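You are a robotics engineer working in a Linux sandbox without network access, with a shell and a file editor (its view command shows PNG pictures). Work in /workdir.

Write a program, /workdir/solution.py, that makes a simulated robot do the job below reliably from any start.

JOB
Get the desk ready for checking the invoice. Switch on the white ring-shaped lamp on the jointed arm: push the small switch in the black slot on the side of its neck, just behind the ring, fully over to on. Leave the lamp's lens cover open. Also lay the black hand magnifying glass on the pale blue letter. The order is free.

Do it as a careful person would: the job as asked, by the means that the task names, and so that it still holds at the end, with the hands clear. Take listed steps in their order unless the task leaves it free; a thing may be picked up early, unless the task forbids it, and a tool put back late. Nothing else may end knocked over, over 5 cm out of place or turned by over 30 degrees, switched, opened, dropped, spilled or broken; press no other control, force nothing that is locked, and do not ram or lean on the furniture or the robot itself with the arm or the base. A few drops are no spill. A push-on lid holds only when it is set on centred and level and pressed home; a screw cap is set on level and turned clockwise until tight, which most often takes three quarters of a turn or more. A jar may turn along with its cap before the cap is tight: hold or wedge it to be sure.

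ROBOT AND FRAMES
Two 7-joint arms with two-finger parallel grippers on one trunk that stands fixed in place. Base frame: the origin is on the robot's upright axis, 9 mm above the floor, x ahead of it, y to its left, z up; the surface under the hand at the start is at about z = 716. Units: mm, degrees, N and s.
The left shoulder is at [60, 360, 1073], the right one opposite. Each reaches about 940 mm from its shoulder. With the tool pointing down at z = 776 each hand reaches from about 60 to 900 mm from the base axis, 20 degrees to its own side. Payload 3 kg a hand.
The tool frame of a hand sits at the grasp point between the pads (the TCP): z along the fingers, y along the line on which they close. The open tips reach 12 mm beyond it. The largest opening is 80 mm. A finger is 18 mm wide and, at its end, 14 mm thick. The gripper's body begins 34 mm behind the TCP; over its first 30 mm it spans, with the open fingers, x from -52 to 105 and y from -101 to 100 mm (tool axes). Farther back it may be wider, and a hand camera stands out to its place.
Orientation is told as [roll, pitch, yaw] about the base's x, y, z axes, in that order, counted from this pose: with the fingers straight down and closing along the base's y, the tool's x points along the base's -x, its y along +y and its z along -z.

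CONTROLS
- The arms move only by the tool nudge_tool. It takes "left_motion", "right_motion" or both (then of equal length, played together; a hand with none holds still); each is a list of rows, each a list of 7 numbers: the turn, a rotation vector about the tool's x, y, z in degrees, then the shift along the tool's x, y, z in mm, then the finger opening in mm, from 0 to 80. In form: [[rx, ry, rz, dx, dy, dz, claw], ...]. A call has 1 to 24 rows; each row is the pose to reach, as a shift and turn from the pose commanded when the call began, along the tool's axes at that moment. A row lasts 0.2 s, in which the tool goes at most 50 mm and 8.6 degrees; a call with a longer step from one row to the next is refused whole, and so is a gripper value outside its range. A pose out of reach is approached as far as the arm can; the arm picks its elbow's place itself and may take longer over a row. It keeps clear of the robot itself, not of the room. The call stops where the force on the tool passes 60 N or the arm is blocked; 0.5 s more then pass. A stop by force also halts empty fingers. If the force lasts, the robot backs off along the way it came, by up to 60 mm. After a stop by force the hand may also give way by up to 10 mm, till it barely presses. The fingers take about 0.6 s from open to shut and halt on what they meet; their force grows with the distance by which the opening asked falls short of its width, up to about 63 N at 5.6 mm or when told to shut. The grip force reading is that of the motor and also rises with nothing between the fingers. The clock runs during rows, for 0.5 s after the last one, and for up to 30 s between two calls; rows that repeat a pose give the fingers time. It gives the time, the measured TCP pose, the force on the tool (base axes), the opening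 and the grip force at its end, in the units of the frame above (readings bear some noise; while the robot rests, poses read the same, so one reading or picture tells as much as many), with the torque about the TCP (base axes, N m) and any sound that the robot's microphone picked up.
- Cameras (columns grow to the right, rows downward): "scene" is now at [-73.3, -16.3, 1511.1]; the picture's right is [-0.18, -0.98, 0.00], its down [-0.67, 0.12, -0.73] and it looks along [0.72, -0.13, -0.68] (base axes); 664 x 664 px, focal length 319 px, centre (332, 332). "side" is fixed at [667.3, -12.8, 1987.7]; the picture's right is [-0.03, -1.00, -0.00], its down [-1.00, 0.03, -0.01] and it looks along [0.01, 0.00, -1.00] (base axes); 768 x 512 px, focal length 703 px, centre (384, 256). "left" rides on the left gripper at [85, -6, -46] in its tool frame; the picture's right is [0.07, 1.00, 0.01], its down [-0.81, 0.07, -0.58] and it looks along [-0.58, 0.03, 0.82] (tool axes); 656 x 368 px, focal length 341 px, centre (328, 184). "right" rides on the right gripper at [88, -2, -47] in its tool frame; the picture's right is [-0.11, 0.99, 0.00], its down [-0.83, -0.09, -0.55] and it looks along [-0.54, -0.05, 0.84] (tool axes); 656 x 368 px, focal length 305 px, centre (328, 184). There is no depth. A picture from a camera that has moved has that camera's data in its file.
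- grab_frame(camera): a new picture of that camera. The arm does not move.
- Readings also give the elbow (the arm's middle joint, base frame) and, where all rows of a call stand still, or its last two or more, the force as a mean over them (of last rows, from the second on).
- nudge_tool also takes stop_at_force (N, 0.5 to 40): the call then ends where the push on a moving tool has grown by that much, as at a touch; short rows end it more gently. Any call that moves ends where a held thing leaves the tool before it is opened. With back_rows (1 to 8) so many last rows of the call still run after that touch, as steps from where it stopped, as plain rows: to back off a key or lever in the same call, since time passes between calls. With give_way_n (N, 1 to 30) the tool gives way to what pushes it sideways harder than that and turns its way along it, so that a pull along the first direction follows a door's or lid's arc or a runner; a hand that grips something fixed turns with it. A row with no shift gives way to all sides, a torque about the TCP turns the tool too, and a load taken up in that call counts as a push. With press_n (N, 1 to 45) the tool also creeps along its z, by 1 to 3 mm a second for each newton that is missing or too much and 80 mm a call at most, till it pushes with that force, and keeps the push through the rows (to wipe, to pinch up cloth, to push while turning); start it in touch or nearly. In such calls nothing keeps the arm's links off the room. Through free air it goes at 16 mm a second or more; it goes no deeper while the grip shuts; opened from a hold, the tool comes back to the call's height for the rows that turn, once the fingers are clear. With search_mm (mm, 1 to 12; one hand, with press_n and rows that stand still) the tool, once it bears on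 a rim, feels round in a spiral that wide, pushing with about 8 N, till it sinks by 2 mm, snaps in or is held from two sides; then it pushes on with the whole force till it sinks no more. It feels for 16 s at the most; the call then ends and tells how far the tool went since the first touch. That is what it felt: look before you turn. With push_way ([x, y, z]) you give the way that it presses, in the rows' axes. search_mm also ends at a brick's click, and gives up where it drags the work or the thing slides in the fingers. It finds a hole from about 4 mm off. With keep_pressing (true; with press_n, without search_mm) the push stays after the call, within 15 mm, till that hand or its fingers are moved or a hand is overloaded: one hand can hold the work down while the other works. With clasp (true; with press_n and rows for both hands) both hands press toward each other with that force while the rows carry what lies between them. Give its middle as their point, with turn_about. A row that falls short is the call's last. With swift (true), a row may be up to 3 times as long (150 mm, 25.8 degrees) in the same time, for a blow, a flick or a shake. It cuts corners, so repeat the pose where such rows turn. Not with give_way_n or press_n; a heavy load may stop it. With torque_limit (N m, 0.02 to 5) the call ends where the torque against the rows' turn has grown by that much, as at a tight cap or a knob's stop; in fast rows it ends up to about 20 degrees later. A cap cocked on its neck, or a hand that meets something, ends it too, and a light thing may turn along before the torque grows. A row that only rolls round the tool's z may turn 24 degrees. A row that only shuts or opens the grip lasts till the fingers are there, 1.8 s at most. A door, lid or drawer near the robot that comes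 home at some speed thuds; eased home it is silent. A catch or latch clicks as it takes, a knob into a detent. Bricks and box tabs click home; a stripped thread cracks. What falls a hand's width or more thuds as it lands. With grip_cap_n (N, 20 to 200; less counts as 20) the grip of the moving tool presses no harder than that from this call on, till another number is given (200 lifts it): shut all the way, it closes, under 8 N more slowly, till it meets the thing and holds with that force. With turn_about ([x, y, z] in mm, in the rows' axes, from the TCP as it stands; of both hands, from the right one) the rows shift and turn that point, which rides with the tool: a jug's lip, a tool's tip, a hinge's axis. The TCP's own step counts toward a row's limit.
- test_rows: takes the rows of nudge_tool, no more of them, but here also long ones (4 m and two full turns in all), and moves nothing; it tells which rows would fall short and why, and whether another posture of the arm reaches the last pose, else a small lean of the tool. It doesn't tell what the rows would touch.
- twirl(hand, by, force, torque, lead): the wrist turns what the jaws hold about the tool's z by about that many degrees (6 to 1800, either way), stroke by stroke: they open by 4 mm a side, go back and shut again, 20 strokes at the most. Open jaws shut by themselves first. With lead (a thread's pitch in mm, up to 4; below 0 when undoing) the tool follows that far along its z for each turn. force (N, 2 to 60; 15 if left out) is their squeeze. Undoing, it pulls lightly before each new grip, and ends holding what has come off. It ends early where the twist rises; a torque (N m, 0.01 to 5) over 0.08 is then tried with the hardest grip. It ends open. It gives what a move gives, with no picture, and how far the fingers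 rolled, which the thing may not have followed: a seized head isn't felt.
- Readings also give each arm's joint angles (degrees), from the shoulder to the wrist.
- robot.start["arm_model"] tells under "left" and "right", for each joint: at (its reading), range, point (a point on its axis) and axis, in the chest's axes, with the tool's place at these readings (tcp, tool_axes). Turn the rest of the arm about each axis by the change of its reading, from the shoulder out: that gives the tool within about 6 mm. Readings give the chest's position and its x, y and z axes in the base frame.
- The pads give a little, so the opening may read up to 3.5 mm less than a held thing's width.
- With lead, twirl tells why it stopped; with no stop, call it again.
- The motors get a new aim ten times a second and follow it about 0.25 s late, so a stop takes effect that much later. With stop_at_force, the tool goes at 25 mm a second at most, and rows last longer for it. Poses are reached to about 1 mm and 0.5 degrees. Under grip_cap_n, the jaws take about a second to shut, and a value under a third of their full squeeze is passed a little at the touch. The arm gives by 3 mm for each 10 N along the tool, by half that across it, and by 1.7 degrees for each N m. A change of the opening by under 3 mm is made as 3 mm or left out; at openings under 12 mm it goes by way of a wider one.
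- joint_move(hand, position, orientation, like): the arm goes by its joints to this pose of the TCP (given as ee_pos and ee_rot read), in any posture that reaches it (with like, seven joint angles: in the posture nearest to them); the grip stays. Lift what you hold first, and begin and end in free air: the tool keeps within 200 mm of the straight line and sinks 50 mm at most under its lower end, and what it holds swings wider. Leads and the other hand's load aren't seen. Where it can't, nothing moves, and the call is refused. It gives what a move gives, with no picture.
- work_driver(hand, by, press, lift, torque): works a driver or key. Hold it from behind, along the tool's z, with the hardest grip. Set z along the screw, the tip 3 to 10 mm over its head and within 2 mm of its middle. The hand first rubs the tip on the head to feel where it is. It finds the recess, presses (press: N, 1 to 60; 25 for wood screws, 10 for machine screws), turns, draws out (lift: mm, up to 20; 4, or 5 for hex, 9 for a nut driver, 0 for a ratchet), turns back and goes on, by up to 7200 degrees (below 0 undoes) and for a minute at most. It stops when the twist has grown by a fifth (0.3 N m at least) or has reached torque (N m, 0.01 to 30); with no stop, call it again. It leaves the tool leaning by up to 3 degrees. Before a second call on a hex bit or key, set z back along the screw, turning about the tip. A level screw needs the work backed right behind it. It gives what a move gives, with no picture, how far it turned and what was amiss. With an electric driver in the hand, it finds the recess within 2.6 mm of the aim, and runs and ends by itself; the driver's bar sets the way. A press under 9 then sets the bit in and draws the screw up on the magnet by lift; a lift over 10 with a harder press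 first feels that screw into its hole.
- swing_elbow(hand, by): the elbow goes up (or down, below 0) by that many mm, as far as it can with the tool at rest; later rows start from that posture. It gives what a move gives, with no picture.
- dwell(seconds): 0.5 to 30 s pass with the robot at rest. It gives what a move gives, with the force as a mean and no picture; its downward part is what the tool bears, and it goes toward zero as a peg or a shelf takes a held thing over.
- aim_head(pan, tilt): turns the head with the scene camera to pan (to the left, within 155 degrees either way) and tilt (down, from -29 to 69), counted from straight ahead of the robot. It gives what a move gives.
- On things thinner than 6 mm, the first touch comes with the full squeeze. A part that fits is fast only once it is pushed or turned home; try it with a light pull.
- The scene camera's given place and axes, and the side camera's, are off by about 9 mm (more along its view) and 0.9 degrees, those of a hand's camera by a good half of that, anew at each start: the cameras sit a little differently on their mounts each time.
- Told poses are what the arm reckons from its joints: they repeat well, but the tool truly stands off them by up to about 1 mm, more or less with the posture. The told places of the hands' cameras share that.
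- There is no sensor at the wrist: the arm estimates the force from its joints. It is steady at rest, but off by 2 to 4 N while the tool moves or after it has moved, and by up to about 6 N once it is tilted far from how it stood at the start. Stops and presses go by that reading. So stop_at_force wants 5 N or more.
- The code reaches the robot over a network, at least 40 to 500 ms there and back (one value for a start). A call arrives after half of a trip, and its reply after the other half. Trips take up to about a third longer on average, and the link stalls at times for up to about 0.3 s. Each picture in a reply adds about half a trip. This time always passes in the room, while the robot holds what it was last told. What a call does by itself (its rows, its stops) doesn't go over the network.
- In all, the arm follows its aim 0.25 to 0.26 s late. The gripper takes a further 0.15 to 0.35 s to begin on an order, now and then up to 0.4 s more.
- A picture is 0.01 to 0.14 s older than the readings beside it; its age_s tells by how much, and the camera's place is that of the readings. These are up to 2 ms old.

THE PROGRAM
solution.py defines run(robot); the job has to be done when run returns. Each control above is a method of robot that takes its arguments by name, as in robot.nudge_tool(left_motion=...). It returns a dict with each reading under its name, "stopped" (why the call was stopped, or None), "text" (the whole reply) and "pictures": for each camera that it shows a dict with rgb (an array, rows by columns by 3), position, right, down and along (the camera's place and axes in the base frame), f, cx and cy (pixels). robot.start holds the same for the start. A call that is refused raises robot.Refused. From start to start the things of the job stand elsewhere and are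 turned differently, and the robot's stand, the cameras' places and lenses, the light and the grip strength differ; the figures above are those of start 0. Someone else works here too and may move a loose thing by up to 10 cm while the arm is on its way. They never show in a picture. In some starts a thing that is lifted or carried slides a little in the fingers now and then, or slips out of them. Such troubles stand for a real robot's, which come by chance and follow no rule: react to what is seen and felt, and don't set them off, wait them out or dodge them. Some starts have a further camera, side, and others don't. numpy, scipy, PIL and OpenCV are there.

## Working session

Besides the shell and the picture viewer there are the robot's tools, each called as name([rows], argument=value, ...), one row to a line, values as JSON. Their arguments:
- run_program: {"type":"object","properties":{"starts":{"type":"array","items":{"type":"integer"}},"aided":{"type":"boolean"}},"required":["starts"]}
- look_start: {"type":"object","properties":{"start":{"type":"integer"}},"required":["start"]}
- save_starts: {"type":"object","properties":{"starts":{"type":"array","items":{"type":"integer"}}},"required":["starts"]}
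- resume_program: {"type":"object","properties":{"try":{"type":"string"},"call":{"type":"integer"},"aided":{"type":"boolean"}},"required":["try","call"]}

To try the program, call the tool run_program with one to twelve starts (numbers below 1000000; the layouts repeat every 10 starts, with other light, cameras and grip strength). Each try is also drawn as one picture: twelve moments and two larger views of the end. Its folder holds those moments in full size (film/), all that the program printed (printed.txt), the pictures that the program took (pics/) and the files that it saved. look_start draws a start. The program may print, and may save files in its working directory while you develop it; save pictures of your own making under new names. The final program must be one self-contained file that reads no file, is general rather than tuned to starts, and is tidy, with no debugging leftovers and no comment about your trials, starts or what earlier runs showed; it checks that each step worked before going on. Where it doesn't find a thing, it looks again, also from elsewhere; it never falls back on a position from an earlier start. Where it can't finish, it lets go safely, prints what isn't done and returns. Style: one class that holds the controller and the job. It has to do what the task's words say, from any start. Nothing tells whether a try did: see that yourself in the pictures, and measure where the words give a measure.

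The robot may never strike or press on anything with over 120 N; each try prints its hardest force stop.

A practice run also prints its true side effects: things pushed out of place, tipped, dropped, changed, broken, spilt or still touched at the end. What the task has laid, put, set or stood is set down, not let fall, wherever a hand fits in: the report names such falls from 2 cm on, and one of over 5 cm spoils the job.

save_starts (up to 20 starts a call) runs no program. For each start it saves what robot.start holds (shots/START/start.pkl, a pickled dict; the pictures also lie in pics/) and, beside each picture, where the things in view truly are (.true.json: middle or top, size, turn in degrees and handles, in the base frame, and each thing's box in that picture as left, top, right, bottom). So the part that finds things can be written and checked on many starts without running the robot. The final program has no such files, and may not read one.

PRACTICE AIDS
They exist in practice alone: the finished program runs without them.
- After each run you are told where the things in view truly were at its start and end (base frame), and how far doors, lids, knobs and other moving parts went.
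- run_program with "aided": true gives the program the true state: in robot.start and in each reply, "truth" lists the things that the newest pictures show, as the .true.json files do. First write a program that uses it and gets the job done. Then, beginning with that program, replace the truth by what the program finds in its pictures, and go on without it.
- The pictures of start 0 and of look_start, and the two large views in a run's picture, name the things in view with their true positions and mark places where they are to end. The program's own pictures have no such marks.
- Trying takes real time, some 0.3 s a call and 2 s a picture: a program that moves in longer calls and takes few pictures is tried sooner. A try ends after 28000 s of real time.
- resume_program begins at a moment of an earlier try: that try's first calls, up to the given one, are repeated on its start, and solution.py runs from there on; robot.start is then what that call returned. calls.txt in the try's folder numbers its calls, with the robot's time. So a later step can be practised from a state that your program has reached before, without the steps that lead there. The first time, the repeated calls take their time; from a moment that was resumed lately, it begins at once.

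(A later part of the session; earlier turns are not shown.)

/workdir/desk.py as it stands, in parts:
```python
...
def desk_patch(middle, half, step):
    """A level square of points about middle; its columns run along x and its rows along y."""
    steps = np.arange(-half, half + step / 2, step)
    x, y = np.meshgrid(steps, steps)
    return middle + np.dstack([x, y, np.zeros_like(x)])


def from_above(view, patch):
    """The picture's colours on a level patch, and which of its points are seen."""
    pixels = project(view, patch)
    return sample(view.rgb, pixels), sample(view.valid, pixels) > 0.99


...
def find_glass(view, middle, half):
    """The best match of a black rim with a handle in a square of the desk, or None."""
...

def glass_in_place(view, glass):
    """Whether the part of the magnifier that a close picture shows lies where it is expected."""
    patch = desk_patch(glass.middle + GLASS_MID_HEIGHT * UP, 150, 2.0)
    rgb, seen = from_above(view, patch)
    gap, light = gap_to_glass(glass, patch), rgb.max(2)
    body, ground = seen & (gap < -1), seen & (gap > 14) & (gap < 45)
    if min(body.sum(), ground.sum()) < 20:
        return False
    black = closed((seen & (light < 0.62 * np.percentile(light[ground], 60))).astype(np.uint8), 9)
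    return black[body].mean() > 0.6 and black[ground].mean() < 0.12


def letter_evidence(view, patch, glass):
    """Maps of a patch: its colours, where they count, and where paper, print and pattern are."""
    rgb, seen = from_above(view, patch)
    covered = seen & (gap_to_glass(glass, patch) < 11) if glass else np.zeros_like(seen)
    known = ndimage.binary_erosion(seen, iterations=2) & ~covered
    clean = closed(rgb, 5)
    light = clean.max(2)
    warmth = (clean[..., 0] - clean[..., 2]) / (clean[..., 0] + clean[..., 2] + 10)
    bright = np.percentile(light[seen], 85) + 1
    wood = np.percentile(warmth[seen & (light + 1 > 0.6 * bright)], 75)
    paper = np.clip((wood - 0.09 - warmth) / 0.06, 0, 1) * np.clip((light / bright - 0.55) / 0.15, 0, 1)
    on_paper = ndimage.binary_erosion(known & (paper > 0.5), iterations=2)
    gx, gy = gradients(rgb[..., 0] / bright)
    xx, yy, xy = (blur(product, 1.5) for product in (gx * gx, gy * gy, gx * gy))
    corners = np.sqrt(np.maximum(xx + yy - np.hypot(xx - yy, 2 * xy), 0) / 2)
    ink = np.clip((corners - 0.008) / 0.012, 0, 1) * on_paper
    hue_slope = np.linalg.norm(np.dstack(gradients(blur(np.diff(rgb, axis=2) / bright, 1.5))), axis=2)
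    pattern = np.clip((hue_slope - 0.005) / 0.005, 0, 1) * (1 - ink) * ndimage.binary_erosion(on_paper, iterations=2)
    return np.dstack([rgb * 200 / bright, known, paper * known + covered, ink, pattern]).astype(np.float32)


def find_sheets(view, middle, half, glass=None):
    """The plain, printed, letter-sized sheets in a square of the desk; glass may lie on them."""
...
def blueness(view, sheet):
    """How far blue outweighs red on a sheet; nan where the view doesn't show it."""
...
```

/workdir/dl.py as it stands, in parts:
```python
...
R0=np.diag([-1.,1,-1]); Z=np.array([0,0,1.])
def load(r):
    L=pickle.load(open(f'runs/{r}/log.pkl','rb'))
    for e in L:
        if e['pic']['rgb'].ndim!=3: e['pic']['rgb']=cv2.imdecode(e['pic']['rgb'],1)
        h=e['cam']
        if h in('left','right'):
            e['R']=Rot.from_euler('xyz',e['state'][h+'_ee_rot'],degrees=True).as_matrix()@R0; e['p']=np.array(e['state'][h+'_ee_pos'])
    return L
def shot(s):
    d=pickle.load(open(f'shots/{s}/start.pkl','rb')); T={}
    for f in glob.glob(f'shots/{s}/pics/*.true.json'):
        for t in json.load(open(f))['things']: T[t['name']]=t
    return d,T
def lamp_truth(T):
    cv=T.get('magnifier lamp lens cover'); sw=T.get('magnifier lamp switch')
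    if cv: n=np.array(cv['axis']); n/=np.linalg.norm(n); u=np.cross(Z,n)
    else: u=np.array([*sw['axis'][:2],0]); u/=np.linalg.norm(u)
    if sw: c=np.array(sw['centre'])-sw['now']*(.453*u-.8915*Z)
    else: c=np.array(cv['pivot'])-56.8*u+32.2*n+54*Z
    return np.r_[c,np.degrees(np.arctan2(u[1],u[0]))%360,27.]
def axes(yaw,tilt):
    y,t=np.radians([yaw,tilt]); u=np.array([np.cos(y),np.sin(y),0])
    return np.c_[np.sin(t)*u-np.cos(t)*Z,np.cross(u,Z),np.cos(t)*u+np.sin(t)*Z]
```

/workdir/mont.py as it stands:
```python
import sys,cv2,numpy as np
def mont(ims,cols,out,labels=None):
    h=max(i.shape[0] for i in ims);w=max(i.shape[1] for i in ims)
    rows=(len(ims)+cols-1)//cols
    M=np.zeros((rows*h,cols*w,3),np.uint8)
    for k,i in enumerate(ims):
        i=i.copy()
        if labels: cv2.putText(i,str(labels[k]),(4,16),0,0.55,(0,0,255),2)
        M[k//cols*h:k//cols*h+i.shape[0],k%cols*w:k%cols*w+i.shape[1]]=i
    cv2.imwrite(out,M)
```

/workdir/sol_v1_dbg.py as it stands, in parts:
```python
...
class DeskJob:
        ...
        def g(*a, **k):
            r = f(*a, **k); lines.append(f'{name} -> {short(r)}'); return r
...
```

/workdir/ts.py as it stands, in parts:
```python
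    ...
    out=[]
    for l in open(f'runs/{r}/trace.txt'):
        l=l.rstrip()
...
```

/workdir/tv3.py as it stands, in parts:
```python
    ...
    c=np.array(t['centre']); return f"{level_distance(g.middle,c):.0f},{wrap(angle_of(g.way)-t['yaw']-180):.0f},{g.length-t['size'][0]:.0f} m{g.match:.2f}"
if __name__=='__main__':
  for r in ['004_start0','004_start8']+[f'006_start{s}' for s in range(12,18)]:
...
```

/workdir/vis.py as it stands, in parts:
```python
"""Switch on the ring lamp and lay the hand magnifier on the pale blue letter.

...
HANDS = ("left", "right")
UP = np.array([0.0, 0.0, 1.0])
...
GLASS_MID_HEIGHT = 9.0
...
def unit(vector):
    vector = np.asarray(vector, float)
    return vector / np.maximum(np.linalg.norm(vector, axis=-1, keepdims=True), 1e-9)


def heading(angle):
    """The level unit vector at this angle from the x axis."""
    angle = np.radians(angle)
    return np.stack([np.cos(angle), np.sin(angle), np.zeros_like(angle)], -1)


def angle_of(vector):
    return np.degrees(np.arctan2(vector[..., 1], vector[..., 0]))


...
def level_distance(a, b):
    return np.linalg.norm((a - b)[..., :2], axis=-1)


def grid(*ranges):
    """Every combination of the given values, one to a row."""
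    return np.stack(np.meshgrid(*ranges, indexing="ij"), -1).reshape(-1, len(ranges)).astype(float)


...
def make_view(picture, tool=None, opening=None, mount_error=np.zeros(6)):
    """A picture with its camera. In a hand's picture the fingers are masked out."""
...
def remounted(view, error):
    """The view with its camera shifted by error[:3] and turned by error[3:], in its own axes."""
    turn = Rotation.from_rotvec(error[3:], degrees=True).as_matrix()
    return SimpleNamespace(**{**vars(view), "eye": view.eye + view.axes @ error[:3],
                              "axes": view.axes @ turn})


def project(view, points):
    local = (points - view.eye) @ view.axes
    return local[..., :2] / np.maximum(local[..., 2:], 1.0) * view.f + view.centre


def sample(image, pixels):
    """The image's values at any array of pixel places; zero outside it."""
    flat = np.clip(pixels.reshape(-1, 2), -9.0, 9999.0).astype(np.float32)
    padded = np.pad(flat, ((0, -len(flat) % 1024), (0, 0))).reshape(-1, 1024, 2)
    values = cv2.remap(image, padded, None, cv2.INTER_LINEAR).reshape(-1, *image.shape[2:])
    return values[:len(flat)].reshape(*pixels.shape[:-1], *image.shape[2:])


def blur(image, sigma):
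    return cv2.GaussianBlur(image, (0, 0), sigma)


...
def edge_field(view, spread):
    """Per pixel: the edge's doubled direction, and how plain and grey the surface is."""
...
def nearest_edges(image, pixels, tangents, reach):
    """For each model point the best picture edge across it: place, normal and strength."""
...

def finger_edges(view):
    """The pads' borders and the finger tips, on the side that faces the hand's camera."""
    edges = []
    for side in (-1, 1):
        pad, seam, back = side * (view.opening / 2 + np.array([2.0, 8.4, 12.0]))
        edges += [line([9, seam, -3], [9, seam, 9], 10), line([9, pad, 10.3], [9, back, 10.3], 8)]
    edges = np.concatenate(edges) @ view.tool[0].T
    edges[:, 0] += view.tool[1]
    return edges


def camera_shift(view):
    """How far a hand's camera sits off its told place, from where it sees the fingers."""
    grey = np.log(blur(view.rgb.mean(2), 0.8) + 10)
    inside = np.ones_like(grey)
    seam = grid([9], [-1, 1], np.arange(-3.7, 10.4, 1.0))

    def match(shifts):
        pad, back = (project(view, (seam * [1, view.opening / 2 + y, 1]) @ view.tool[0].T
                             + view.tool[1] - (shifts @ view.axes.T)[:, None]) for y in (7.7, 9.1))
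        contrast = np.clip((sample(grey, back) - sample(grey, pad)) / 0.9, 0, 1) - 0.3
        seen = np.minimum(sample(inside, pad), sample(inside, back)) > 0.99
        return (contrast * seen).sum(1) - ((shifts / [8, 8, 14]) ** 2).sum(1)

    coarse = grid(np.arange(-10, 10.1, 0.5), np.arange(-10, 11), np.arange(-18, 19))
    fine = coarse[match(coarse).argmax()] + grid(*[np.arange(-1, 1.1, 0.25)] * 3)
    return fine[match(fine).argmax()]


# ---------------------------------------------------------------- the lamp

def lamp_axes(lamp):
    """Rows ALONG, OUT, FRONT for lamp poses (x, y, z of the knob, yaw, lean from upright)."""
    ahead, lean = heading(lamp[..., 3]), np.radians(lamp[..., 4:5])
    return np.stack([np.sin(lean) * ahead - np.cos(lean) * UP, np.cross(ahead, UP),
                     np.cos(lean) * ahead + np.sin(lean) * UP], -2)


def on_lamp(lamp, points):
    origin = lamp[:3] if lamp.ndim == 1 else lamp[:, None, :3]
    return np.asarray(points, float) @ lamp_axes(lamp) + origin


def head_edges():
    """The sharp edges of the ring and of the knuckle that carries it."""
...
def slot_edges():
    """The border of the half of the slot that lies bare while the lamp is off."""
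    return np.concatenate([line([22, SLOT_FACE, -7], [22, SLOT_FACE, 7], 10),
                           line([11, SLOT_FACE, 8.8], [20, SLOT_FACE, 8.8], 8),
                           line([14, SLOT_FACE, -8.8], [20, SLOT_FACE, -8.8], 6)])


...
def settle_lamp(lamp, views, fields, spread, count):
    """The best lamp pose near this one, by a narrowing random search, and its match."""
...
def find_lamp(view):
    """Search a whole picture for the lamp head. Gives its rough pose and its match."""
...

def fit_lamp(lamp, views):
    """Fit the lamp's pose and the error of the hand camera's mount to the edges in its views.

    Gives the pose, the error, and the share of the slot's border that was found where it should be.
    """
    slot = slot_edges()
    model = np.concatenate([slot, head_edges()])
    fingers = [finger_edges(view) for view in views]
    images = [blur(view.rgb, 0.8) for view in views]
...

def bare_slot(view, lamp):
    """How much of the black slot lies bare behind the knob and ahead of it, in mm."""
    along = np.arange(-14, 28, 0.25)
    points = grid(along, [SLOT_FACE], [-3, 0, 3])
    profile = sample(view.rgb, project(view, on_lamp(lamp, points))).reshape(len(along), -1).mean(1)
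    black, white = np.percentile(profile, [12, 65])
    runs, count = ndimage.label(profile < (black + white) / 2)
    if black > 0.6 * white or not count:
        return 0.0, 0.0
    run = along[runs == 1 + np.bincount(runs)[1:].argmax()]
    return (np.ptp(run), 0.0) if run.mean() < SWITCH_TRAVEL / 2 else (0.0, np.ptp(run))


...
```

```bash
cd /workdir && cat > sh.py <<'E'
import sys
from dl import *
from mont import mont
ims=[];lab=[]
for a in sys.argv[2:]:
    r,ks=a.split(':'); L=load(r)
    for k in ks.split(','):
        im=L[int(k)]['pic']['rgb'][...,::-1]; ims.append(cv2.resize(im,(492,276),interpolation=cv2.INTER_AREA)); lab.append(f'{r}#{k}')
mont(ims,int(sys.argv[1]),'v/a.png',lab)
E
python sh.py 3 008_start3:10,11,12,13,14,15
```

```text
(no output)
```

View /workdir/v/a.png

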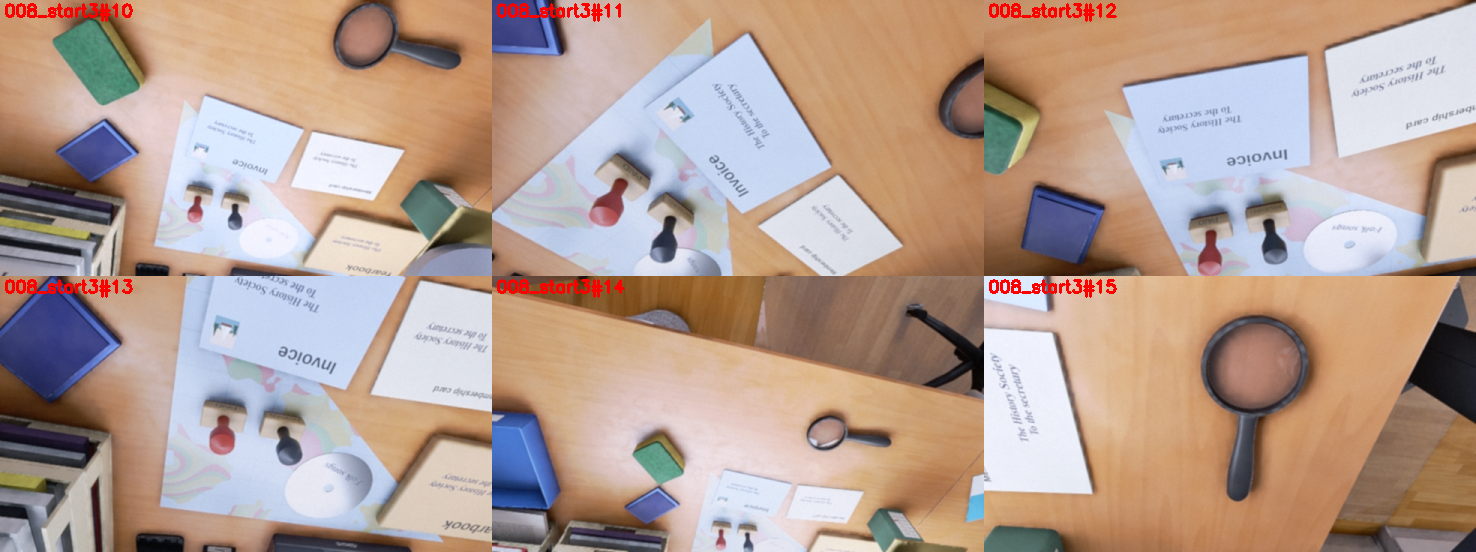

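```bash
cd /workdir && cat > tv7.py <<'E'
import sys,glob,pickle
from dl import shot,lamp_truth,Rot,R0
exec(open('vis.py').read())
for s in sorted(int(p.split('/')[1]) for p in glob.glob('shots/*')):
    if len(sys.argv)>1 and s<int(sys.argv[1]): continue
    d=pickle.load(open(f'shots/{s}/start.pkl','rb')); o=''
    for h in HANDS:
        tool=(Rot.from_euler('xyz',d[h+'_ee_rot'],degrees=True).as_matrix()@R0,np.array(d[h+'_ee_pos']))
        v=make_view(d['pictures'][h],tool,d[h+'_width']); sh=camera_shift(v)
        row=project(v,np.array([9,48,10.3])@tool[0].T+tool[1])[1]
        o+=f" {h[0]} f{v.f:.0f} row{row:.0f} {np.round(sh).astype(int).tolist()}"
    print(s,o)
E
python tv7.py
```

```text
0  l f341 row305 [-4, -6, 4] r f305 row286 [6, -2, -3]
1  l f294 row292 [-4, -2, -3] r f343 row324 [0, 1, 4]
2  l f355 row292 [-3, -3, 5] r f316 row303 [3, -4, -7]
3  l f315 row331 [-1, 0, -4] r f353 row350 [-3, 4, 1]
4  l f328 row283 [-7, -4, -3] r f345 row320 [-3, 3, -5]
5  l f354 row330 [0, -2, 12] r f334 row294 [3, -2, 3]
6  l f345 row328 [0, -5, -10] r f345 row273 [0, -3, 5]
7  l f327 row283 [-4, -5, 11] r f303 row298 [4, -1, 4]
8  l f319 row325 [-2, -3, -6] r f296 row271 [3, -4, 4]
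9  l f344 row277 [-6, 0, 2] r f291 row285 [-4, 1, 8]
10  l f306 row281 [8, -6, 6] r f342 row339 [0, -2, -4]
11  l f324 row287 [2, 0, -2] r f356 row302 [1, -2, 7]
12  l f287 row300 [-6, 0, 7] r f284 row267 [4, 1, -15]
13  l f356 row300 [6, 0, 10] r f309 row315 [-3, 0, -2]
14  l f308 row297 [-2, 2, 8] r f320 row301 [5, 1, 9]
15  l f310 row321 [-1, 2, 4] r f357 row315 [3, -7, 3]
16  l f359 row330 [-1, -1, 3] r f295 row268 [2, -3, 10]
17  l f318 row297 [-1, -3, -4] r f330 row359 [6, -2, -6]
18  l f324 row284 [0, 0, 3] r f284 row293 [2, 0, 5]
19  l f289 row274 [-6, 3, 7] r f342 row315 [0, 0, -2]
```

```bash
cd /workdir && cat > tv8.py <<'E'
import sys,glob,pickle
from dl import shot,lamp_truth,Rot,R0
from mont import mont
exec(open('vis.py').read().replace("return fine[match(fine).argmax()]","return fine[match(fine).argmax()], match(fine).max()"))
R=[]
for s in range(20):
    d=pickle.load(open(f'shots/{s}/start.pkl','rb'))
    for h in HANDS:
        tool=(Rot.from_euler('xyz',d[h+'_ee_rot'],degrees=True).as_matrix()@R0,np.array(d[h+'_ee_pos']))
        v=make_view(d['pictures'][h],tool,d[h+'_width']); sh,m=camera_shift(v)
        im=np.ascontiguousarray(v.rgb[...,::-1].astype('u1')); w=remounted(v,np.r_[sh,0,0,0])
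        for p in project(w,finger_edges(w)[:,0]): cv2.circle(im,tuple(np.round(p).astype(int)),1,(0,255,0),-1)
        R.append((m,f'{s}{h[0]} {m:.1f}',im[270:]))
R.sort(key=lambda r:r[0]); print([r[1] for r in R])
mont([r[2] for r in R[:8]],2,'v/a.png',[r[1] for r in R[:8]])
E
python tv8.py
```

```text
['10r 4.8', '3r 5.3', '16l 5.5', '5l 6.6', '17r 8.9', '15r 13.8', '3l 13.9', '6r 14.1', '2l 14.6', '19r 14.7', '6l 14.9', '13l 15.1', '4r 15.6', '15l 15.7', '7r 16.5', '0l 16.6', '7l 16.9', '10l 17.2', '1r 17.4', '8l 17.7', '11r 18.2', '12r 18.5', '14r 18.6', '13r 19.1', '9r 19.4', '2r 19.7', '19l 19.8', '12l 19.8', '4l 19.9', '9l 20.3', '16r 20.3', '8r 20.4', '0r 20.4', '18l 20.5', '14l 20.5', '1l 20.5', '11l 20.5', '17l 20.6', '5r 20.7', '18r 20.8']
```

View /workdir/v/a.png

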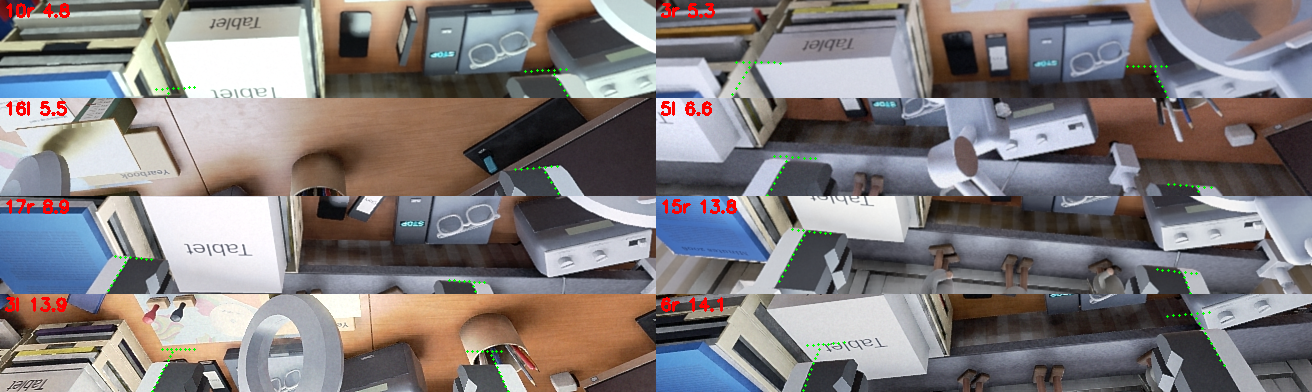

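```bash
cd /workdir && cat > tv9.py <<'E'
import sys,glob,pickle,time
from dl import shot,lamp_truth,Rot,R0,load
exec(open('vis.py').read())
def hv(e,err): return make_view(e['pic'],(e['R'],e['p']),e['state'][e['cam']+'_width'],err)
def pipeline(L,err,lamp0):
    views=[hv(e,err) for e in L]
    lamp,m=settle_lamp(lamp0,views[:1],[edge_field(views[0],3.0)],[18,18,18,3,2],4000)
    fields=[edge_field(v,2.5) for v in views]
    lamp,_=settle_lamp(lamp,views,fields,[4,4,4,1.5,1.5],600)
    return fit_lamp(lamp,views)
fe=finger_edges
if __name__=='__main__':
  rg=np.random.default_rng(1)
  for s in range(10):
    r=f'00{7 if s==0 else 8}_start{s}'; L=load(r); T=lamp_truth(shot(s)[1]); lamp0,_=find_lamp(make_view(L[2]['pic'])); L=L[3:7]
    finger_edges=fe
    lamp,e,hit=pipeline(L,L[0]['err'],lamp0); good=L[0]['err']+e
    o=f"{s} {np.round(lamp_axes(T)@(lamp-T)[:3],1)} e{np.round(good,1)} |"
    finger_edges=lambda v: fe(v)[:0]
    for k in range(4):
        d=np.r_[unit(rg.normal(size=3))*[9,9,15],0,0,0]*(k>0)
        lamp,e,hit=pipeline(L,good+d,lamp0); o+=f" {np.linalg.norm((lamp-T)[:3]):.1f}/{hit:.1f}"
    print(o)
E
time python tv9.py
```

```text
0 [ 0.5 -0.6 -0.3] e[-4.8 -5.3  3.5 -0.2  0.  -0.2] | 0.6/1.0 0.6/1.0 0.6/1.0 0.6/1.0
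1 [ 1.1 -0.7 -0.7] e[-4.  -2.1 -3.3 -0.2 -0.1 -0.2] | 1.2/1.0 1.1/1.0 5.9/0.7 1.0/1.0
2 [-0.5 -1.7  0.7] e[-5.1 -1.6  4.4  0.5  0.6 -0.7] | 2.3/1.0 2.4/1.0 2.3/1.0 2.8/0.7
3 [-1.1  2.   0.9] e[-2.2 -1.5 -3.1 -0.2  0.5 -0.3] | 1.9/1.0 2.0/1.0 2.0/1.0 2.0/1.0
4 [ 0.7 -0.1  0.2] e[-4.2  2.8 -4.6 -0.4  0.4 -0. ] | 0.8/1.0 0.8/1.0 0.8/1.0 11.9/0.3
5 [-0.  -0.8 -0.1] e[ 1.  -1.8 11.7  0.2  0.   0.3] | 1.3/1.0 1.3/1.0 1.3/1.0 11.0/0.7
6 [-0.4 -1.5  0.4] e[-6.  -0.   1.4  0.1 -0.3 -0. ] | 1.9/1.0 1.9/1.0 1.8/1.0 8.2/0.5
7 [-1.9 -1.3  0.8] e[-4.  -4.6 10.8  0.1  0.3  0.2] | 2.5/1.0 13.6/0.9 8.6/0.5 2.5/1.0
8 [ 0.5 -0.3 -1.2] e[-1.6 -2.7 -6.4 -0.1 -0.4 -0.6] | 1.2/1.0 1.1/1.0 2.5/0.8 1.1/1.0
9 [-0.5 -1.7  0.2] e[-6.8  0.1  1.7 -0.2 -0.  -0.1] | 1.8/1.0 1.8/1.0 1.8/1.0 1.8/1.0
real	1m19.644s
user	1m16.857s
sys	0m4.033s
```

```bash
cd /workdir && cat > tv10.py <<'E'
import tv9
from tv9 import *
def agree_on_lamp(lamp, views):
    lamps = np.array([settle_lamp(lamp, [view], [edge_field(view, 4.0)], [9, 9, 9, 1.5, 1.5], 1500)[0] for view in views])
    matrix=np.vstack([np.c_[np.eye(3), -view.axes] for view in views]+[np.c_[np.zeros((3,3)),0.2*np.eye(3)]])
    x=np.linalg.lstsq(matrix,np.r_[lamps[:,:3].ravel(),0,0,0],rcond=None)[0]
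    return np.r_[x[:3],np.median(lamps[:,3:],0)],np.r_[x[3:],0,0,0]
def pipe2(L,err,lamp0):
    views=[hv(e,err) for e in L]
    lamp,m=settle_lamp(lamp0,views[:1],[edge_field(views[0],3.0)],[18,18,18,3,2],4000)
    lamp,e=agree_on_lamp(lamp,views); l1=lamp
    lamp,e2,hit=fit_lamp(lamp,[remounted(v,e) for v in views])
    return lamp,e+e2,hit,l1
if __name__=='__main__':
  rg=np.random.default_rng(1)
  for s in range(10):
    r=f'00{7 if s==0 else 8}_start{s}'; L=load(r); T=lamp_truth(shot(s)[1]); lamp0,_=find_lamp(make_view(L[2]['pic'])); L=L[3:7]
    tv9.finger_edges=fe
    lamp,e,hit,l1=pipe2(L,L[0]['err'],lamp0); good=L[0]['err']+e
    o=f"{s} {np.round(lamp_axes(T)@(lamp-T)[:3],1)} |"
    tv9.finger_edges=lambda v: fe(v)[:0]
    for k in range(5):
        d=np.r_[unit(rg.normal(size=3))*[9,9,15],0,0,0]*(k>0)
        lamp,e,hit,l1=pipe2(L,good+d,lamp0); o+=f" ({np.linalg.norm((l1-T)[:3]):.0f}){np.linalg.norm((lamp-T)[:3]):.1f}/{hit:.1f}"
        if k==0: o+=f"{np.round(lamp_axes(T)@(lamp-T)[:3],1)}"
    print(o)
E
time python tv10.py
```

```text
0 [ 0.5 -0.6 -0.3] | (2)0.6/1.0[ 0.3 -0.4 -0.2] (2)0.6/1.0 (2)0.6/1.0 (3)0.6/1.0 (1)0.6/1.0
1 [ 1.1 -0.7 -0.7] | (2)1.2/1.0[ 0.9 -0.7 -0.4] (2)1.2/1.0 (3)1.3/1.0 (2)1.2/1.0 (3)1.2/1.0
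2 [-0.5 -1.7  0.7] | (7)2.3/1.0[-0.8 -2.   0.8] (7)13.8/0.8 (7)2.3/1.0 (6)2.4/1.0 (6)2.4/1.0
3 [-1.1  2.4  0.9] | (6)2.0/1.0[-1.2  0.4  1.5] (6)2.0/1.0 (4)1.9/1.0 (6)1.9/1.0 (7)1.9/1.0
4 [ 1.5 -0.6 -2.1] | (3)0.8/1.0[ 0.2 -0.3  0.7] (7)0.7/1.0 (6)0.7/1.0 (15)18.2/0.7 (12)0.8/1.0
5 [-0.  -0.8 -0.1] | (2)1.3/1.0[-0.2 -1.3 -0.3] (3)1.3/1.0 (2)1.4/1.0 (10)17.1/0.6 (2)1.3/1.0
6 [ 0.1 -3.8 -3.1] | (4)1.8/1.0[-0.4 -1.6  0.7] (7)1.8/1.0 (8)1.8/1.0 (3)1.9/1.0 (3)1.8/1.0
7 [-1.9 -1.2  0.8] | (4)2.5/1.0[-2.1 -0.8  1.2] (9)2.5/1.0 (5)2.5/1.0 (4)2.5/1.0 (5)2.5/1.0
8 [ 0.2  0.5 -3.5] | (2)1.2/1.0[ 0.5  0.6 -0.9] (3)1.1/1.0 (3)1.2/1.0 (3)1.2/1.0 (3)1.2/1.0
9 [-0.6 -1.7  0.3] | (2)1.8/1.0[-0.7 -1.6  0.4] (10)1.8/1.0 (13)31.5/0.7 (8)1.8/1.0 (10)12.2/0.8
real	1m46.571s
user	1m45.395s
sys	0m4.435s
```

```bash
cd /workdir && python - <<'E'
import re
s=open('vis.py').read()
a=s.index('def finger_edges(view):'); b=s.index('# ---------------------------------------------------------------- the lamp')
s=s[:a]+'''def camera_shift(views):
    """How far a hand's camera sits off its told place, from where it sees the black pads end.

    The views show the fingers at different openings. Gives no shift if they don't show them.
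    """
    greys = [np.log(blur(view.rgb.mean(2), 0.8) + 10) for view in views]
    seam = grid([9], [-1, 1], np.arange(-3.7, 10.4, 1.0))

    def match(shifts):
        total = 0.0
        for view, grey in zip(views, greys):
            pad, back = (project(view, (seam * [1, view.opening / 2 + y, 1]) @ view.tool[0].T
                                 + view.tool[1] - (shifts @ view.axes.T)[:, None]) for y in (7.7, 9.1))
            contrast = np.clip((sample(grey, back) - sample(grey, pad)) / 0.9, 0, 1) - 0.45
            total += (contrast * (sample(np.ones_like(grey), pad) > 0.99)).sum(1)
        return total / len(views) - 0.5 * ((shifts / [8, 8, 14]) ** 2).sum(1)

    coarse = grid(np.arange(-10, 10.1, 0.5), np.arange(-10, 11), np.arange(-18, 19))
    fine = coarse[match(coarse).argmax()] + grid(*[np.arange(-1, 1.1, 0.25)] * 3)
    matches = match(fine)
    return fine[matches.argmax()] * (matches.max() > 2.0)


'''+s[b:]
a=s.index('def fit_lamp(lamp, views):'); b=s.index('def bare_slot')
s=s[:a]+'''def fit_lamp(lamp, error, views):
    """Fit the lamp's pose and the error of the hand camera's mount to the edges in its views.

    Also tells the shares of the slot's border and of the head's edges that lie where they should.
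    """
    slot = slot_edges()
    model = np.concatenate([slot, head_edges()])
    images = [blur(view.rgb, 0.8) for view in views]
    start = np.r_[lamp, error]
    doubt = np.array([30, 30, 30, 8, 8, 3, 3, 3, 0.4, 0.4, 0.4])

    def pixels(x, view, ahead=0.0):
        return project(remounted(view, x[5:]), on_lamp(x[:5], model[:, 0] + ahead * model[:, 1]))

    def misses(x, places, normals):
        return ((np.array([pixels(x, view) for view in views]) - places) * normals).sum(2)

    def residuals(x, places, normals, strengths):
        return np.r_[misses(x, places, normals)[strengths > 7], (x - start) / doubt]

    x = start
    for reach in (9, 6, 4, 3, 2):
        found = [nearest_edges(image, pixels(x, view), pixels(x, view, 0.1) - pixels(x, view), reach)
                 for view, image in zip(views, images)]
        places, normals, strengths = found = tuple(map(np.array, zip(*found)))
        x = least_squares(residuals, x, args=found, loss="cauchy", f_scale=reach / 4, max_nfev=20).x
    hits = (np.abs(misses(x, places, normals)) < 1.0) & (strengths > 12)
    return SimpleNamespace(lamp=x[:5], error=x[5:], slot=hits[:, :len(slot)].mean(), head=hits[:, len(slot):].mean())


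def refine_lamp(lamp, views):
    """The best fit of the lamp to a hand's views, begun from several guesses of the camera's place."""
    fields = [edge_field(view, 2.5) for view in views]
    fits = []
    for error in np.vstack([np.zeros(6), 8 * np.eye(3, 6), -8 * np.eye(3, 6)]):
        shifted = [remounted(view, error) for view in views]
        guess = lamp + np.r_[shifted[0].eye - views[0].eye, 0, 0]
        guess, _ = settle_lamp(guess, shifted, fields, [4, 4, 4, 1.5, 1.5], 300)
        fits.append(fit_lamp(guess, error, views))
    return max(fits, key=lambda fit: fit.slot + 3 * fit.head)


'''+s[b:]
open('vis.py','w').write(s)
E
cat > tv9.py <<'E'
import sys,glob,pickle,time
from dl import shot,lamp_truth,Rot,R0,load
exec(open('vis.py').read())
def hv(e,err): return make_view(e['pic'],(e['R'],e['p']),e['state'][e['cam']+'_width'],err)
def pipeline(L,err,lamp0):
    views=[hv(e,err) for e in L]
    lamp,m=settle_lamp(lamp0,views[:1],[edge_field(views[0],3.0)],[18,18,18,3,2],4000)
    return refine_lamp(lamp,views)
if __name__=='__main__':
  rg=np.random.default_rng(1)
  for s in range(10):
    r=f'00{7 if s==0 else 8}_start{s}'; L=load(r); T=lamp_truth(shot(s)[1]); lamp0,_=find_lamp(make_view(L[2]['pic'])); L=L[3:7]
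    t0=time.time(); f=pipeline(L,L[0]['err'],lamp0); good=L[0]['err']+f.error
    o=f"{s} {np.round(lamp_axes(T)@(f.lamp-T)[:3],1)} {f.slot:.2f} {f.head:.2f} {time.time()-t0:.1f}s |"
    for k in range(5):
        d=np.r_[unit(rg.normal(size=3))*[9,9,15],0,0,0] if k else -good
        f=pipeline(L,good+d,lamp0); o+=f" {np.linalg.norm((f.lamp-T)[:3]):.1f}/{f.slot:.2f}/{f.head:.2f}"
    print(o)
E
time python tv9.py
```

```text
0 [ 0.3 -0.5 -0.2] 1.00 0.54 2.5s | 0.6/1.00/0.55 0.6/1.00/0.55 0.5/1.00/0.54 0.6/1.00/0.54 0.6/1.00/0.55
1 [ 0.9 -0.6 -0.5] 1.00 0.61 2.6s | 1.2/1.00/0.61 1.2/1.00/0.61 1.3/1.00/0.61 1.2/1.00/0.61 1.2/1.00/0.61
2 [-0.8 -2.1  0.9] 1.00 0.55 2.5s | 2.4/1.00/0.55 2.4/1.00/0.55 2.4/1.00/0.56 2.4/1.00/0.55 2.4/1.00/0.55
3 [-1.2  0.4  1.4] 1.00 0.59 2.7s | 1.9/1.00/0.60 1.9/1.00/0.59 1.9/1.00/0.59 1.9/0.99/0.59 2.0/1.00/0.59
4 [ 0.2 -0.4  0.7] 1.00 0.56 2.5s | 0.8/1.00/0.56 0.8/1.00/0.56 0.8/1.00/0.56 0.8/1.00/0.55 0.8/1.00/0.55
5 [-0.3 -1.3 -0.3] 1.00 0.50 2.5s | 1.3/1.00/0.50 1.3/1.00/0.49 1.2/1.00/0.50 1.4/1.00/0.49 1.3/1.00/0.49
6 [-0.4 -1.6  0.7] 1.00 0.57 2.8s | 1.8/1.00/0.57 1.9/1.00/0.57 1.9/1.00/0.57 1.9/1.00/0.57 1.8/1.00/0.57
7 [-2.1 -0.8  1.2] 1.00 0.55 2.7s | 2.6/1.00/0.55 2.5/1.00/0.55 2.5/1.00/0.56 2.5/1.00/0.55 2.5/1.00/0.55
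8 [ 0.5  0.5 -0.9] 1.00 0.56 2.4s | 1.2/1.00/0.56 1.2/1.00/0.57 1.1/1.00/0.56 1.1/1.00/0.56 1.1/1.00/0.56
9 [-0.7 -1.6  0.4] 1.00 0.56 2.5s | 1.8/1.00/0.56 1.9/1.00/0.56 1.9/1.00/0.57 1.9/1.00/0.57 1.8/1.00/0.57
real	3m10.914s
user	3m7.302s
sys	0m4.115s
```

```bash
cd /workdir && for s in 2 5 6 9; do grep -E "measure_glass|glass_in_place|plan_transfer" -B1 runs/008_start$s/trace.txt | grep -E "grab|measure_glass|in_place|plan_tr" | sed -E 's/ring=.*middle/mid/; s/via.*last/last/' | tr '\n' ' ' | cut -c1-700; echo; done; grep "would fall" runs/008_start2/trace.txt | cut -c1-200 | sort | uniq -c | sort -rn | head -4;  grep -B4 -m1 measure_glass runs/008_start2/trace.txt | head -2 | cut -c1-200
```

```text
measure_glass -> ({mid=[529.7, -309.7, 716.0]},(V,V)) plan_transfer -> {first=([499.8, -310.1, 716.0],0.79) last=([755.0, -158.4, 721.0],66.00) lift=35.00}   grab right #15 glass_in_place -> False measure_glass -> ({mid=[530.3, -310.6, 716.0]},(V,V)) plan_transfer -> {first=([500.3, -310.8, 716.0],180.36) last=([749.5, -106.7, 721.0],126.00) lift=35.00} 

measure_glass -> ({mid=[407.0, -175.7, 723.0]},(V,V)) plan_transfer -> {first=([433.9, -189.0, 723.0],-26.24) last=([636.9, -49.2, 728.0],114.00) lift=35.00}   grab right #15 glass_in_place -> True   grab right #16 glass_in_place -> False measure_glass -> ({mid=[407.5, -176.2, 723.0]},(V,V)) plan_transfer -> {first=([434.5, -189.3, 723.0],-25.99) last=([630.9, -41.2, 728.0],114.00) lift=35.00} 

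measure_glass -> ({mid=[500.7, -232.4, 723.0]},(V,V)) plan_transfer -> {first=([475.1, -248.0, 723.0],31.31) last=([727.9, -174.7, 728.0],66.00) lift=35.00}   grab right #15 glass_in_place -> False measure_glass -> ({mid=[518.3, -141.9, 723.0]},(V,V)) plan_transfer -> {first=([492.8, -157.6, 723.0],31.69) last=([725.1, -173.2, 728.0],60.00) lift=35.00}   grab right #18 glass_in_place -> True   grab right #19 glass_in_place -> True 

measure_glass -> ({mid=[532.8, -236.3, 715.0]},(V,V)) plan_transfer -> {first=([506.9, -251.5, 715.0],30.40) last=([737.9, -140.1, 720.0],30.00) lift=35.00}   grab right #15 glass_in_place -> False measure_glass -> ({mid=[533.0, -236.0, 715.0]},(V,V)) plan_transfer -> {first=([507.2, -251.3, 715.0],30.62) last=([734.1, -122.0, 720.0],-6.00) lift=35.00} 

     13   test right hand would fall short: row 2, 3, 4 (row 2: joint 7 at its end (1 is at the shoulder); short by 3.0 mm and 15.0 degrees; another posture of the arm reaches the last pose)
      1   test right hand would fall short: row 2, 3, 4, 5, 6 (row 2: joint 7 at its end (1 is at the shoulder); short by 3.0 mm and 15.0 degrees; another posture of the arm reaches the last pose)
  test every row is in reach
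  nudge_tool 71.1 right [438.5, -318.1, 910.3] [-0.1, 0.0, 0.5] F[-1.5, -0.9, 0.2] w80.1 q[25, -12, -20, 159, -8, 32, 12]  
```

```bash
cd /workdir && python sh.py 3 008_start2:15 008_start5:15,16 008_start9:15 008_start6:15,19; grep -A14 -m2 plan_transfer runs/008_start2/trace.txt | grep nudge | tail -6 | cut -c1-150;  grep -A3 -m1 plan_transfer runs/008_start2/trace.txt | grep nudge | cut -c1-150
```

```text
  nudge_tool 103.1 right [500.3, -310.5, 733.8] [0.0, 0.0, -179.9] F[-0.8, -0.2, -0.9] w20.6 q[16, 29, -6, 143, 21, 8, -189]  
  nudge_tool 104.1 right [500.3, -310.5, 733.8] [0.0, 0.0, -179.9] F[-0.9, -0.3, -1.0] w20.6 q[16, 29, -6, 143, 21, 8, -189]  
  nudge_tool 105.2 right [499.9, -311.2, 769.3] [0.0, -0.1, -179.4] F[0.2, -0.3, -2.2] w20.6 q[19, 22, -10, 146, 17, 13, -187]  
  nudge_tool 107.6 right [625.5, -209.0, 769.8] [-0.4, 0.0, 153.0] F[0.0, -2.0, -3.0] w20.6 q[32, 37, -16, 117, 21, 28, -152]  
  nudge_tool 109.9 right [749.6, -106.4, 768.2] [0.3, 0.0, 126.1] F[-1.0, -2.1, -4.2] w20.6 q[35, 59, -20, 75, 23, 50, -117]  
  nudge_tool 113.6 right [749.8, -106.9, 738.7] [0.2, 0.5, 126.1] F[0.0, -1.9, -0.4] w20.6 q[34, 63, -19, 73, 22, 48, -117]  stopped in row 15 (right 
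  nudge_tool 77.3 right [499.6, -310.1, 835.7] [-0.1, 0.1, 0.5] F[-1.6, -1.9, -2.7] w50.0 q[27, 11, -19, 148, 9, 22, 0]  
  nudge_tool 79.0 right [500.2, -310.7, 771.1] [-0.1, -0.1, 1.0] F[-1.8, -1.6, -2.0] w50.0 q[21, 22, -11, 146, 18, 13, -8]  
```

View /workdir/v/a.png

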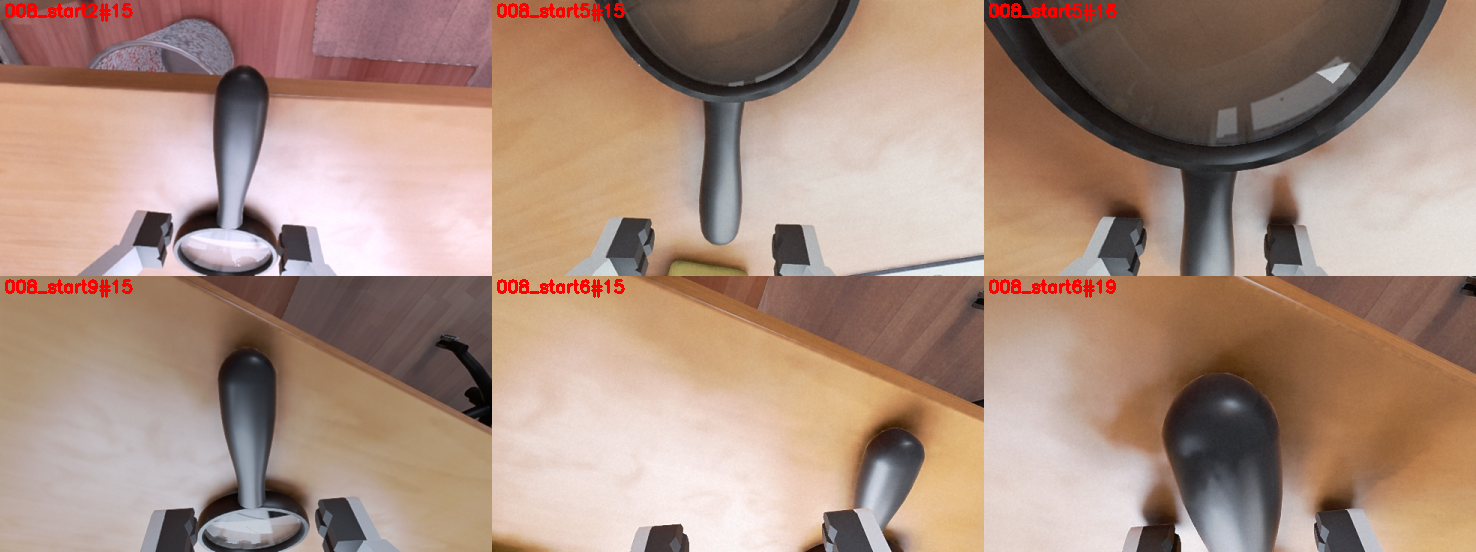

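```bash
cd /workdir && python - <<'E'
s=open('desk.py').read()
a=s.index('def glass_in_place'); b=s.index('def letter_evidence')
s=s[:a]+'''def glass_in_place(view, glass):
    """Whether rim and handle, as far as a close picture shows them, are dark where they are expected."""
    spokes = heading(angle_of(glass.way) + np.arange(40.0, 321.0, 20.0))
    handle = np.arange(66, glass.length - 52, 6)[:, None] * glass.way
    across = np.broadcast_to(np.cross(UP, glass.way), handle.shape)
    points = glass.ring + GLASS_MID_HEIGHT * UP + np.vstack([39 * spokes, handle, handle])
    cuts = points[:, None] + np.vstack([spokes, across, -across])[:, None] * np.arange(-10, 24)[:, None]
    rgb, seen = from_above(view, cuts)
    light = rgb.max(2)[seen.all(1)]
    return len(light) > 3 and np.mean(light[:, :21].min(1) < 0.65 * light[:, 24:].max(1)) > 0.65


'''+s[b:]
open('desk.py','w').write(s)
E
cat > tv11.py <<'E'
import re,sys
from dl import shot,load
src=open('vis.py').read()+open('desk.py').read()
exec(src.replace("return len(light) > 3 and np.mean(","return len(light) > 3 and (lambda m,t:m)(np.mean(").replace(".max(1)) > 0.65",".max(1)),0)"))
def hv(e): return make_view(e['pic'],(e['R'],e['p']),e['state'][e['cam']+'_width'],e['err'])
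rg=np.random.default_rng(0)
for s in range(10):
    r=f'00{7 if s==0 else 8}_start{s}'; L=load(r); o=''
    for l in open(f'runs/{r}/trace.txt'):
        if l.startswith('  grab'): k=int(l.split('#')[1])
        if l.startswith('measure_glass'):
            m=np.array(eval(re.search(r'middle=(\[.*?\])',l)[1])); g=find_glass(hv(L[k]),m,260)
        if l.startswith('glass_in_place'):
            v=hv(L[k]); neg=[]
            for _ in range(60):
                d=heading(rg.uniform(0,360))*rg.uniform(30,100); neg.append(glass_in_place(v,SimpleNamespace(**{**vars(g),'ring':g.ring+d})))
            o+=f' #{k} {glass_in_place(v,g):.2f} neg{np.mean(np.array(neg)>0.65):.2f}'
    T=shot(s)[1]; c=np.array(T['blue letter']['centre'])+[0,0,2]; o+='\n    '
    for k in (10,11,12):
        v=hv(L[k]); 
        for x in find_sheets(v,c,340):
            if x.match>0.7:
                P=desk_patch(x.middle,300,4); E=letter_evidence(v,P,None); pm=(E[...,4]>0.9)&(level_distance(P,x.middle)>100)
                t=(E[...,2]-E[...,0])/(E[...,2]+E[...,0]+10)
                o+=f"{np.round((x.middle-c)[:2]).astype(int).tolist()}{x.match:.2f},{1000*blueness(v,x):.0f},{1000*(blueness(v,x)-np.median(t[pm])):.0f} "
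        o+='| '
    print(s,o)
E
python tv11.py
```

```text
0  #15 1.00 neg0.13 #16 1.00 neg0.03
    [-10, 160]1.47,-0,-25 [0, 0]1.25,62,57 | [4, 2]1.34,65,65 [-6, 156]1.09,-0,-36 | [-10, 162]1.48,-0,-59 [4, 0]1.25,73,73 | 
1  #15 1.00 neg0.02 #16 0.00 neg0.12
    [0, 2]1.20,1,1 [-4, 236]1.16,0,0 | | [0, 2]1.35,21,18 | 
2  #15 1.00 neg0.03
    [-23, 195]0.99,0,0 [0, -4]0.93,1,1 | [0, -4]1.32,37,29 | [-21, 195]1.43,0,-24 [-2, -2]1.20,24,23 | 
3  #16 1.00 neg0.13
    [-6, 181]1.41,27,-27 [12, -6]1.28,75,49 | [12, 0]1.33,97,70 | [6, -10]1.20,103,78 [-8, 153]0.87,25,-73 | 
4 
    [155, 186]1.45,-30,-43 [0, 3]1.28,28,48 | [0, 3]1.25,32,58 [150, 185]1.01,-31,-49 | [0, 3]1.30,38,53 | 
5  #15 1.00 neg0.10 #16 1.00 neg0.15
    [-31, 180]1.42,-3,-9 [-2, -4]1.25,39,39 | [0, 0]1.39,50,53 | [-29, 178]1.41,-4,-60 [-2, -2]1.37,61,62 | 
6  #15 0.00 neg0.08 #18 1.00 neg0.15 #19 1.00 neg0.07
    [5, 178]1.33,0,-1 [2, 2]1.11,36,34 [200, 87]0.70,4,-46 | [0, 2]1.35,58,61 [6, 174]1.06,-4,-31 | [4, 173]1.42,-4,-67 [2, 0]1.36,67,69 | 
7  #15 1.00 neg0.12 #16 1.00 neg0.02
    [-29, 170]1.27,0,0 [6, 0]1.13,0,0 [151, 281]0.88,-50,-50 | [2, -1]1.25,20,14 [-24, 166]0.92,0,-18 | [-28, 166]1.38,7,-48 [5, -3]1.29,66,58 | 
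8  #15 1.00 neg0.15 #16 0.00 neg0.15
    [16, 188]1.29,-7,12 [6, 2]1.22,6,22 | [4, 2]1.40,10,17 [222, 108]0.76,4,-6 | [14, 184]1.48,-24,-47 [2, 0]1.31,27,54 [216, 256]0.87,-100,-147 | 
9  #15 1.00 neg0.10
    [-11, 236]1.42,31,-7 [0, -2]1.28,70,36 | [0, 0]1.32,69,31 [224, 199]0.79,72,4 | [0, 0]1.29,92,63 [-6, 231]1.04,28,-58 | 
```

```bash
cd /workdir && python sh.py 3 008_start1:10,11,12,16,17 008_start8:16
```

```text
(no output)
```

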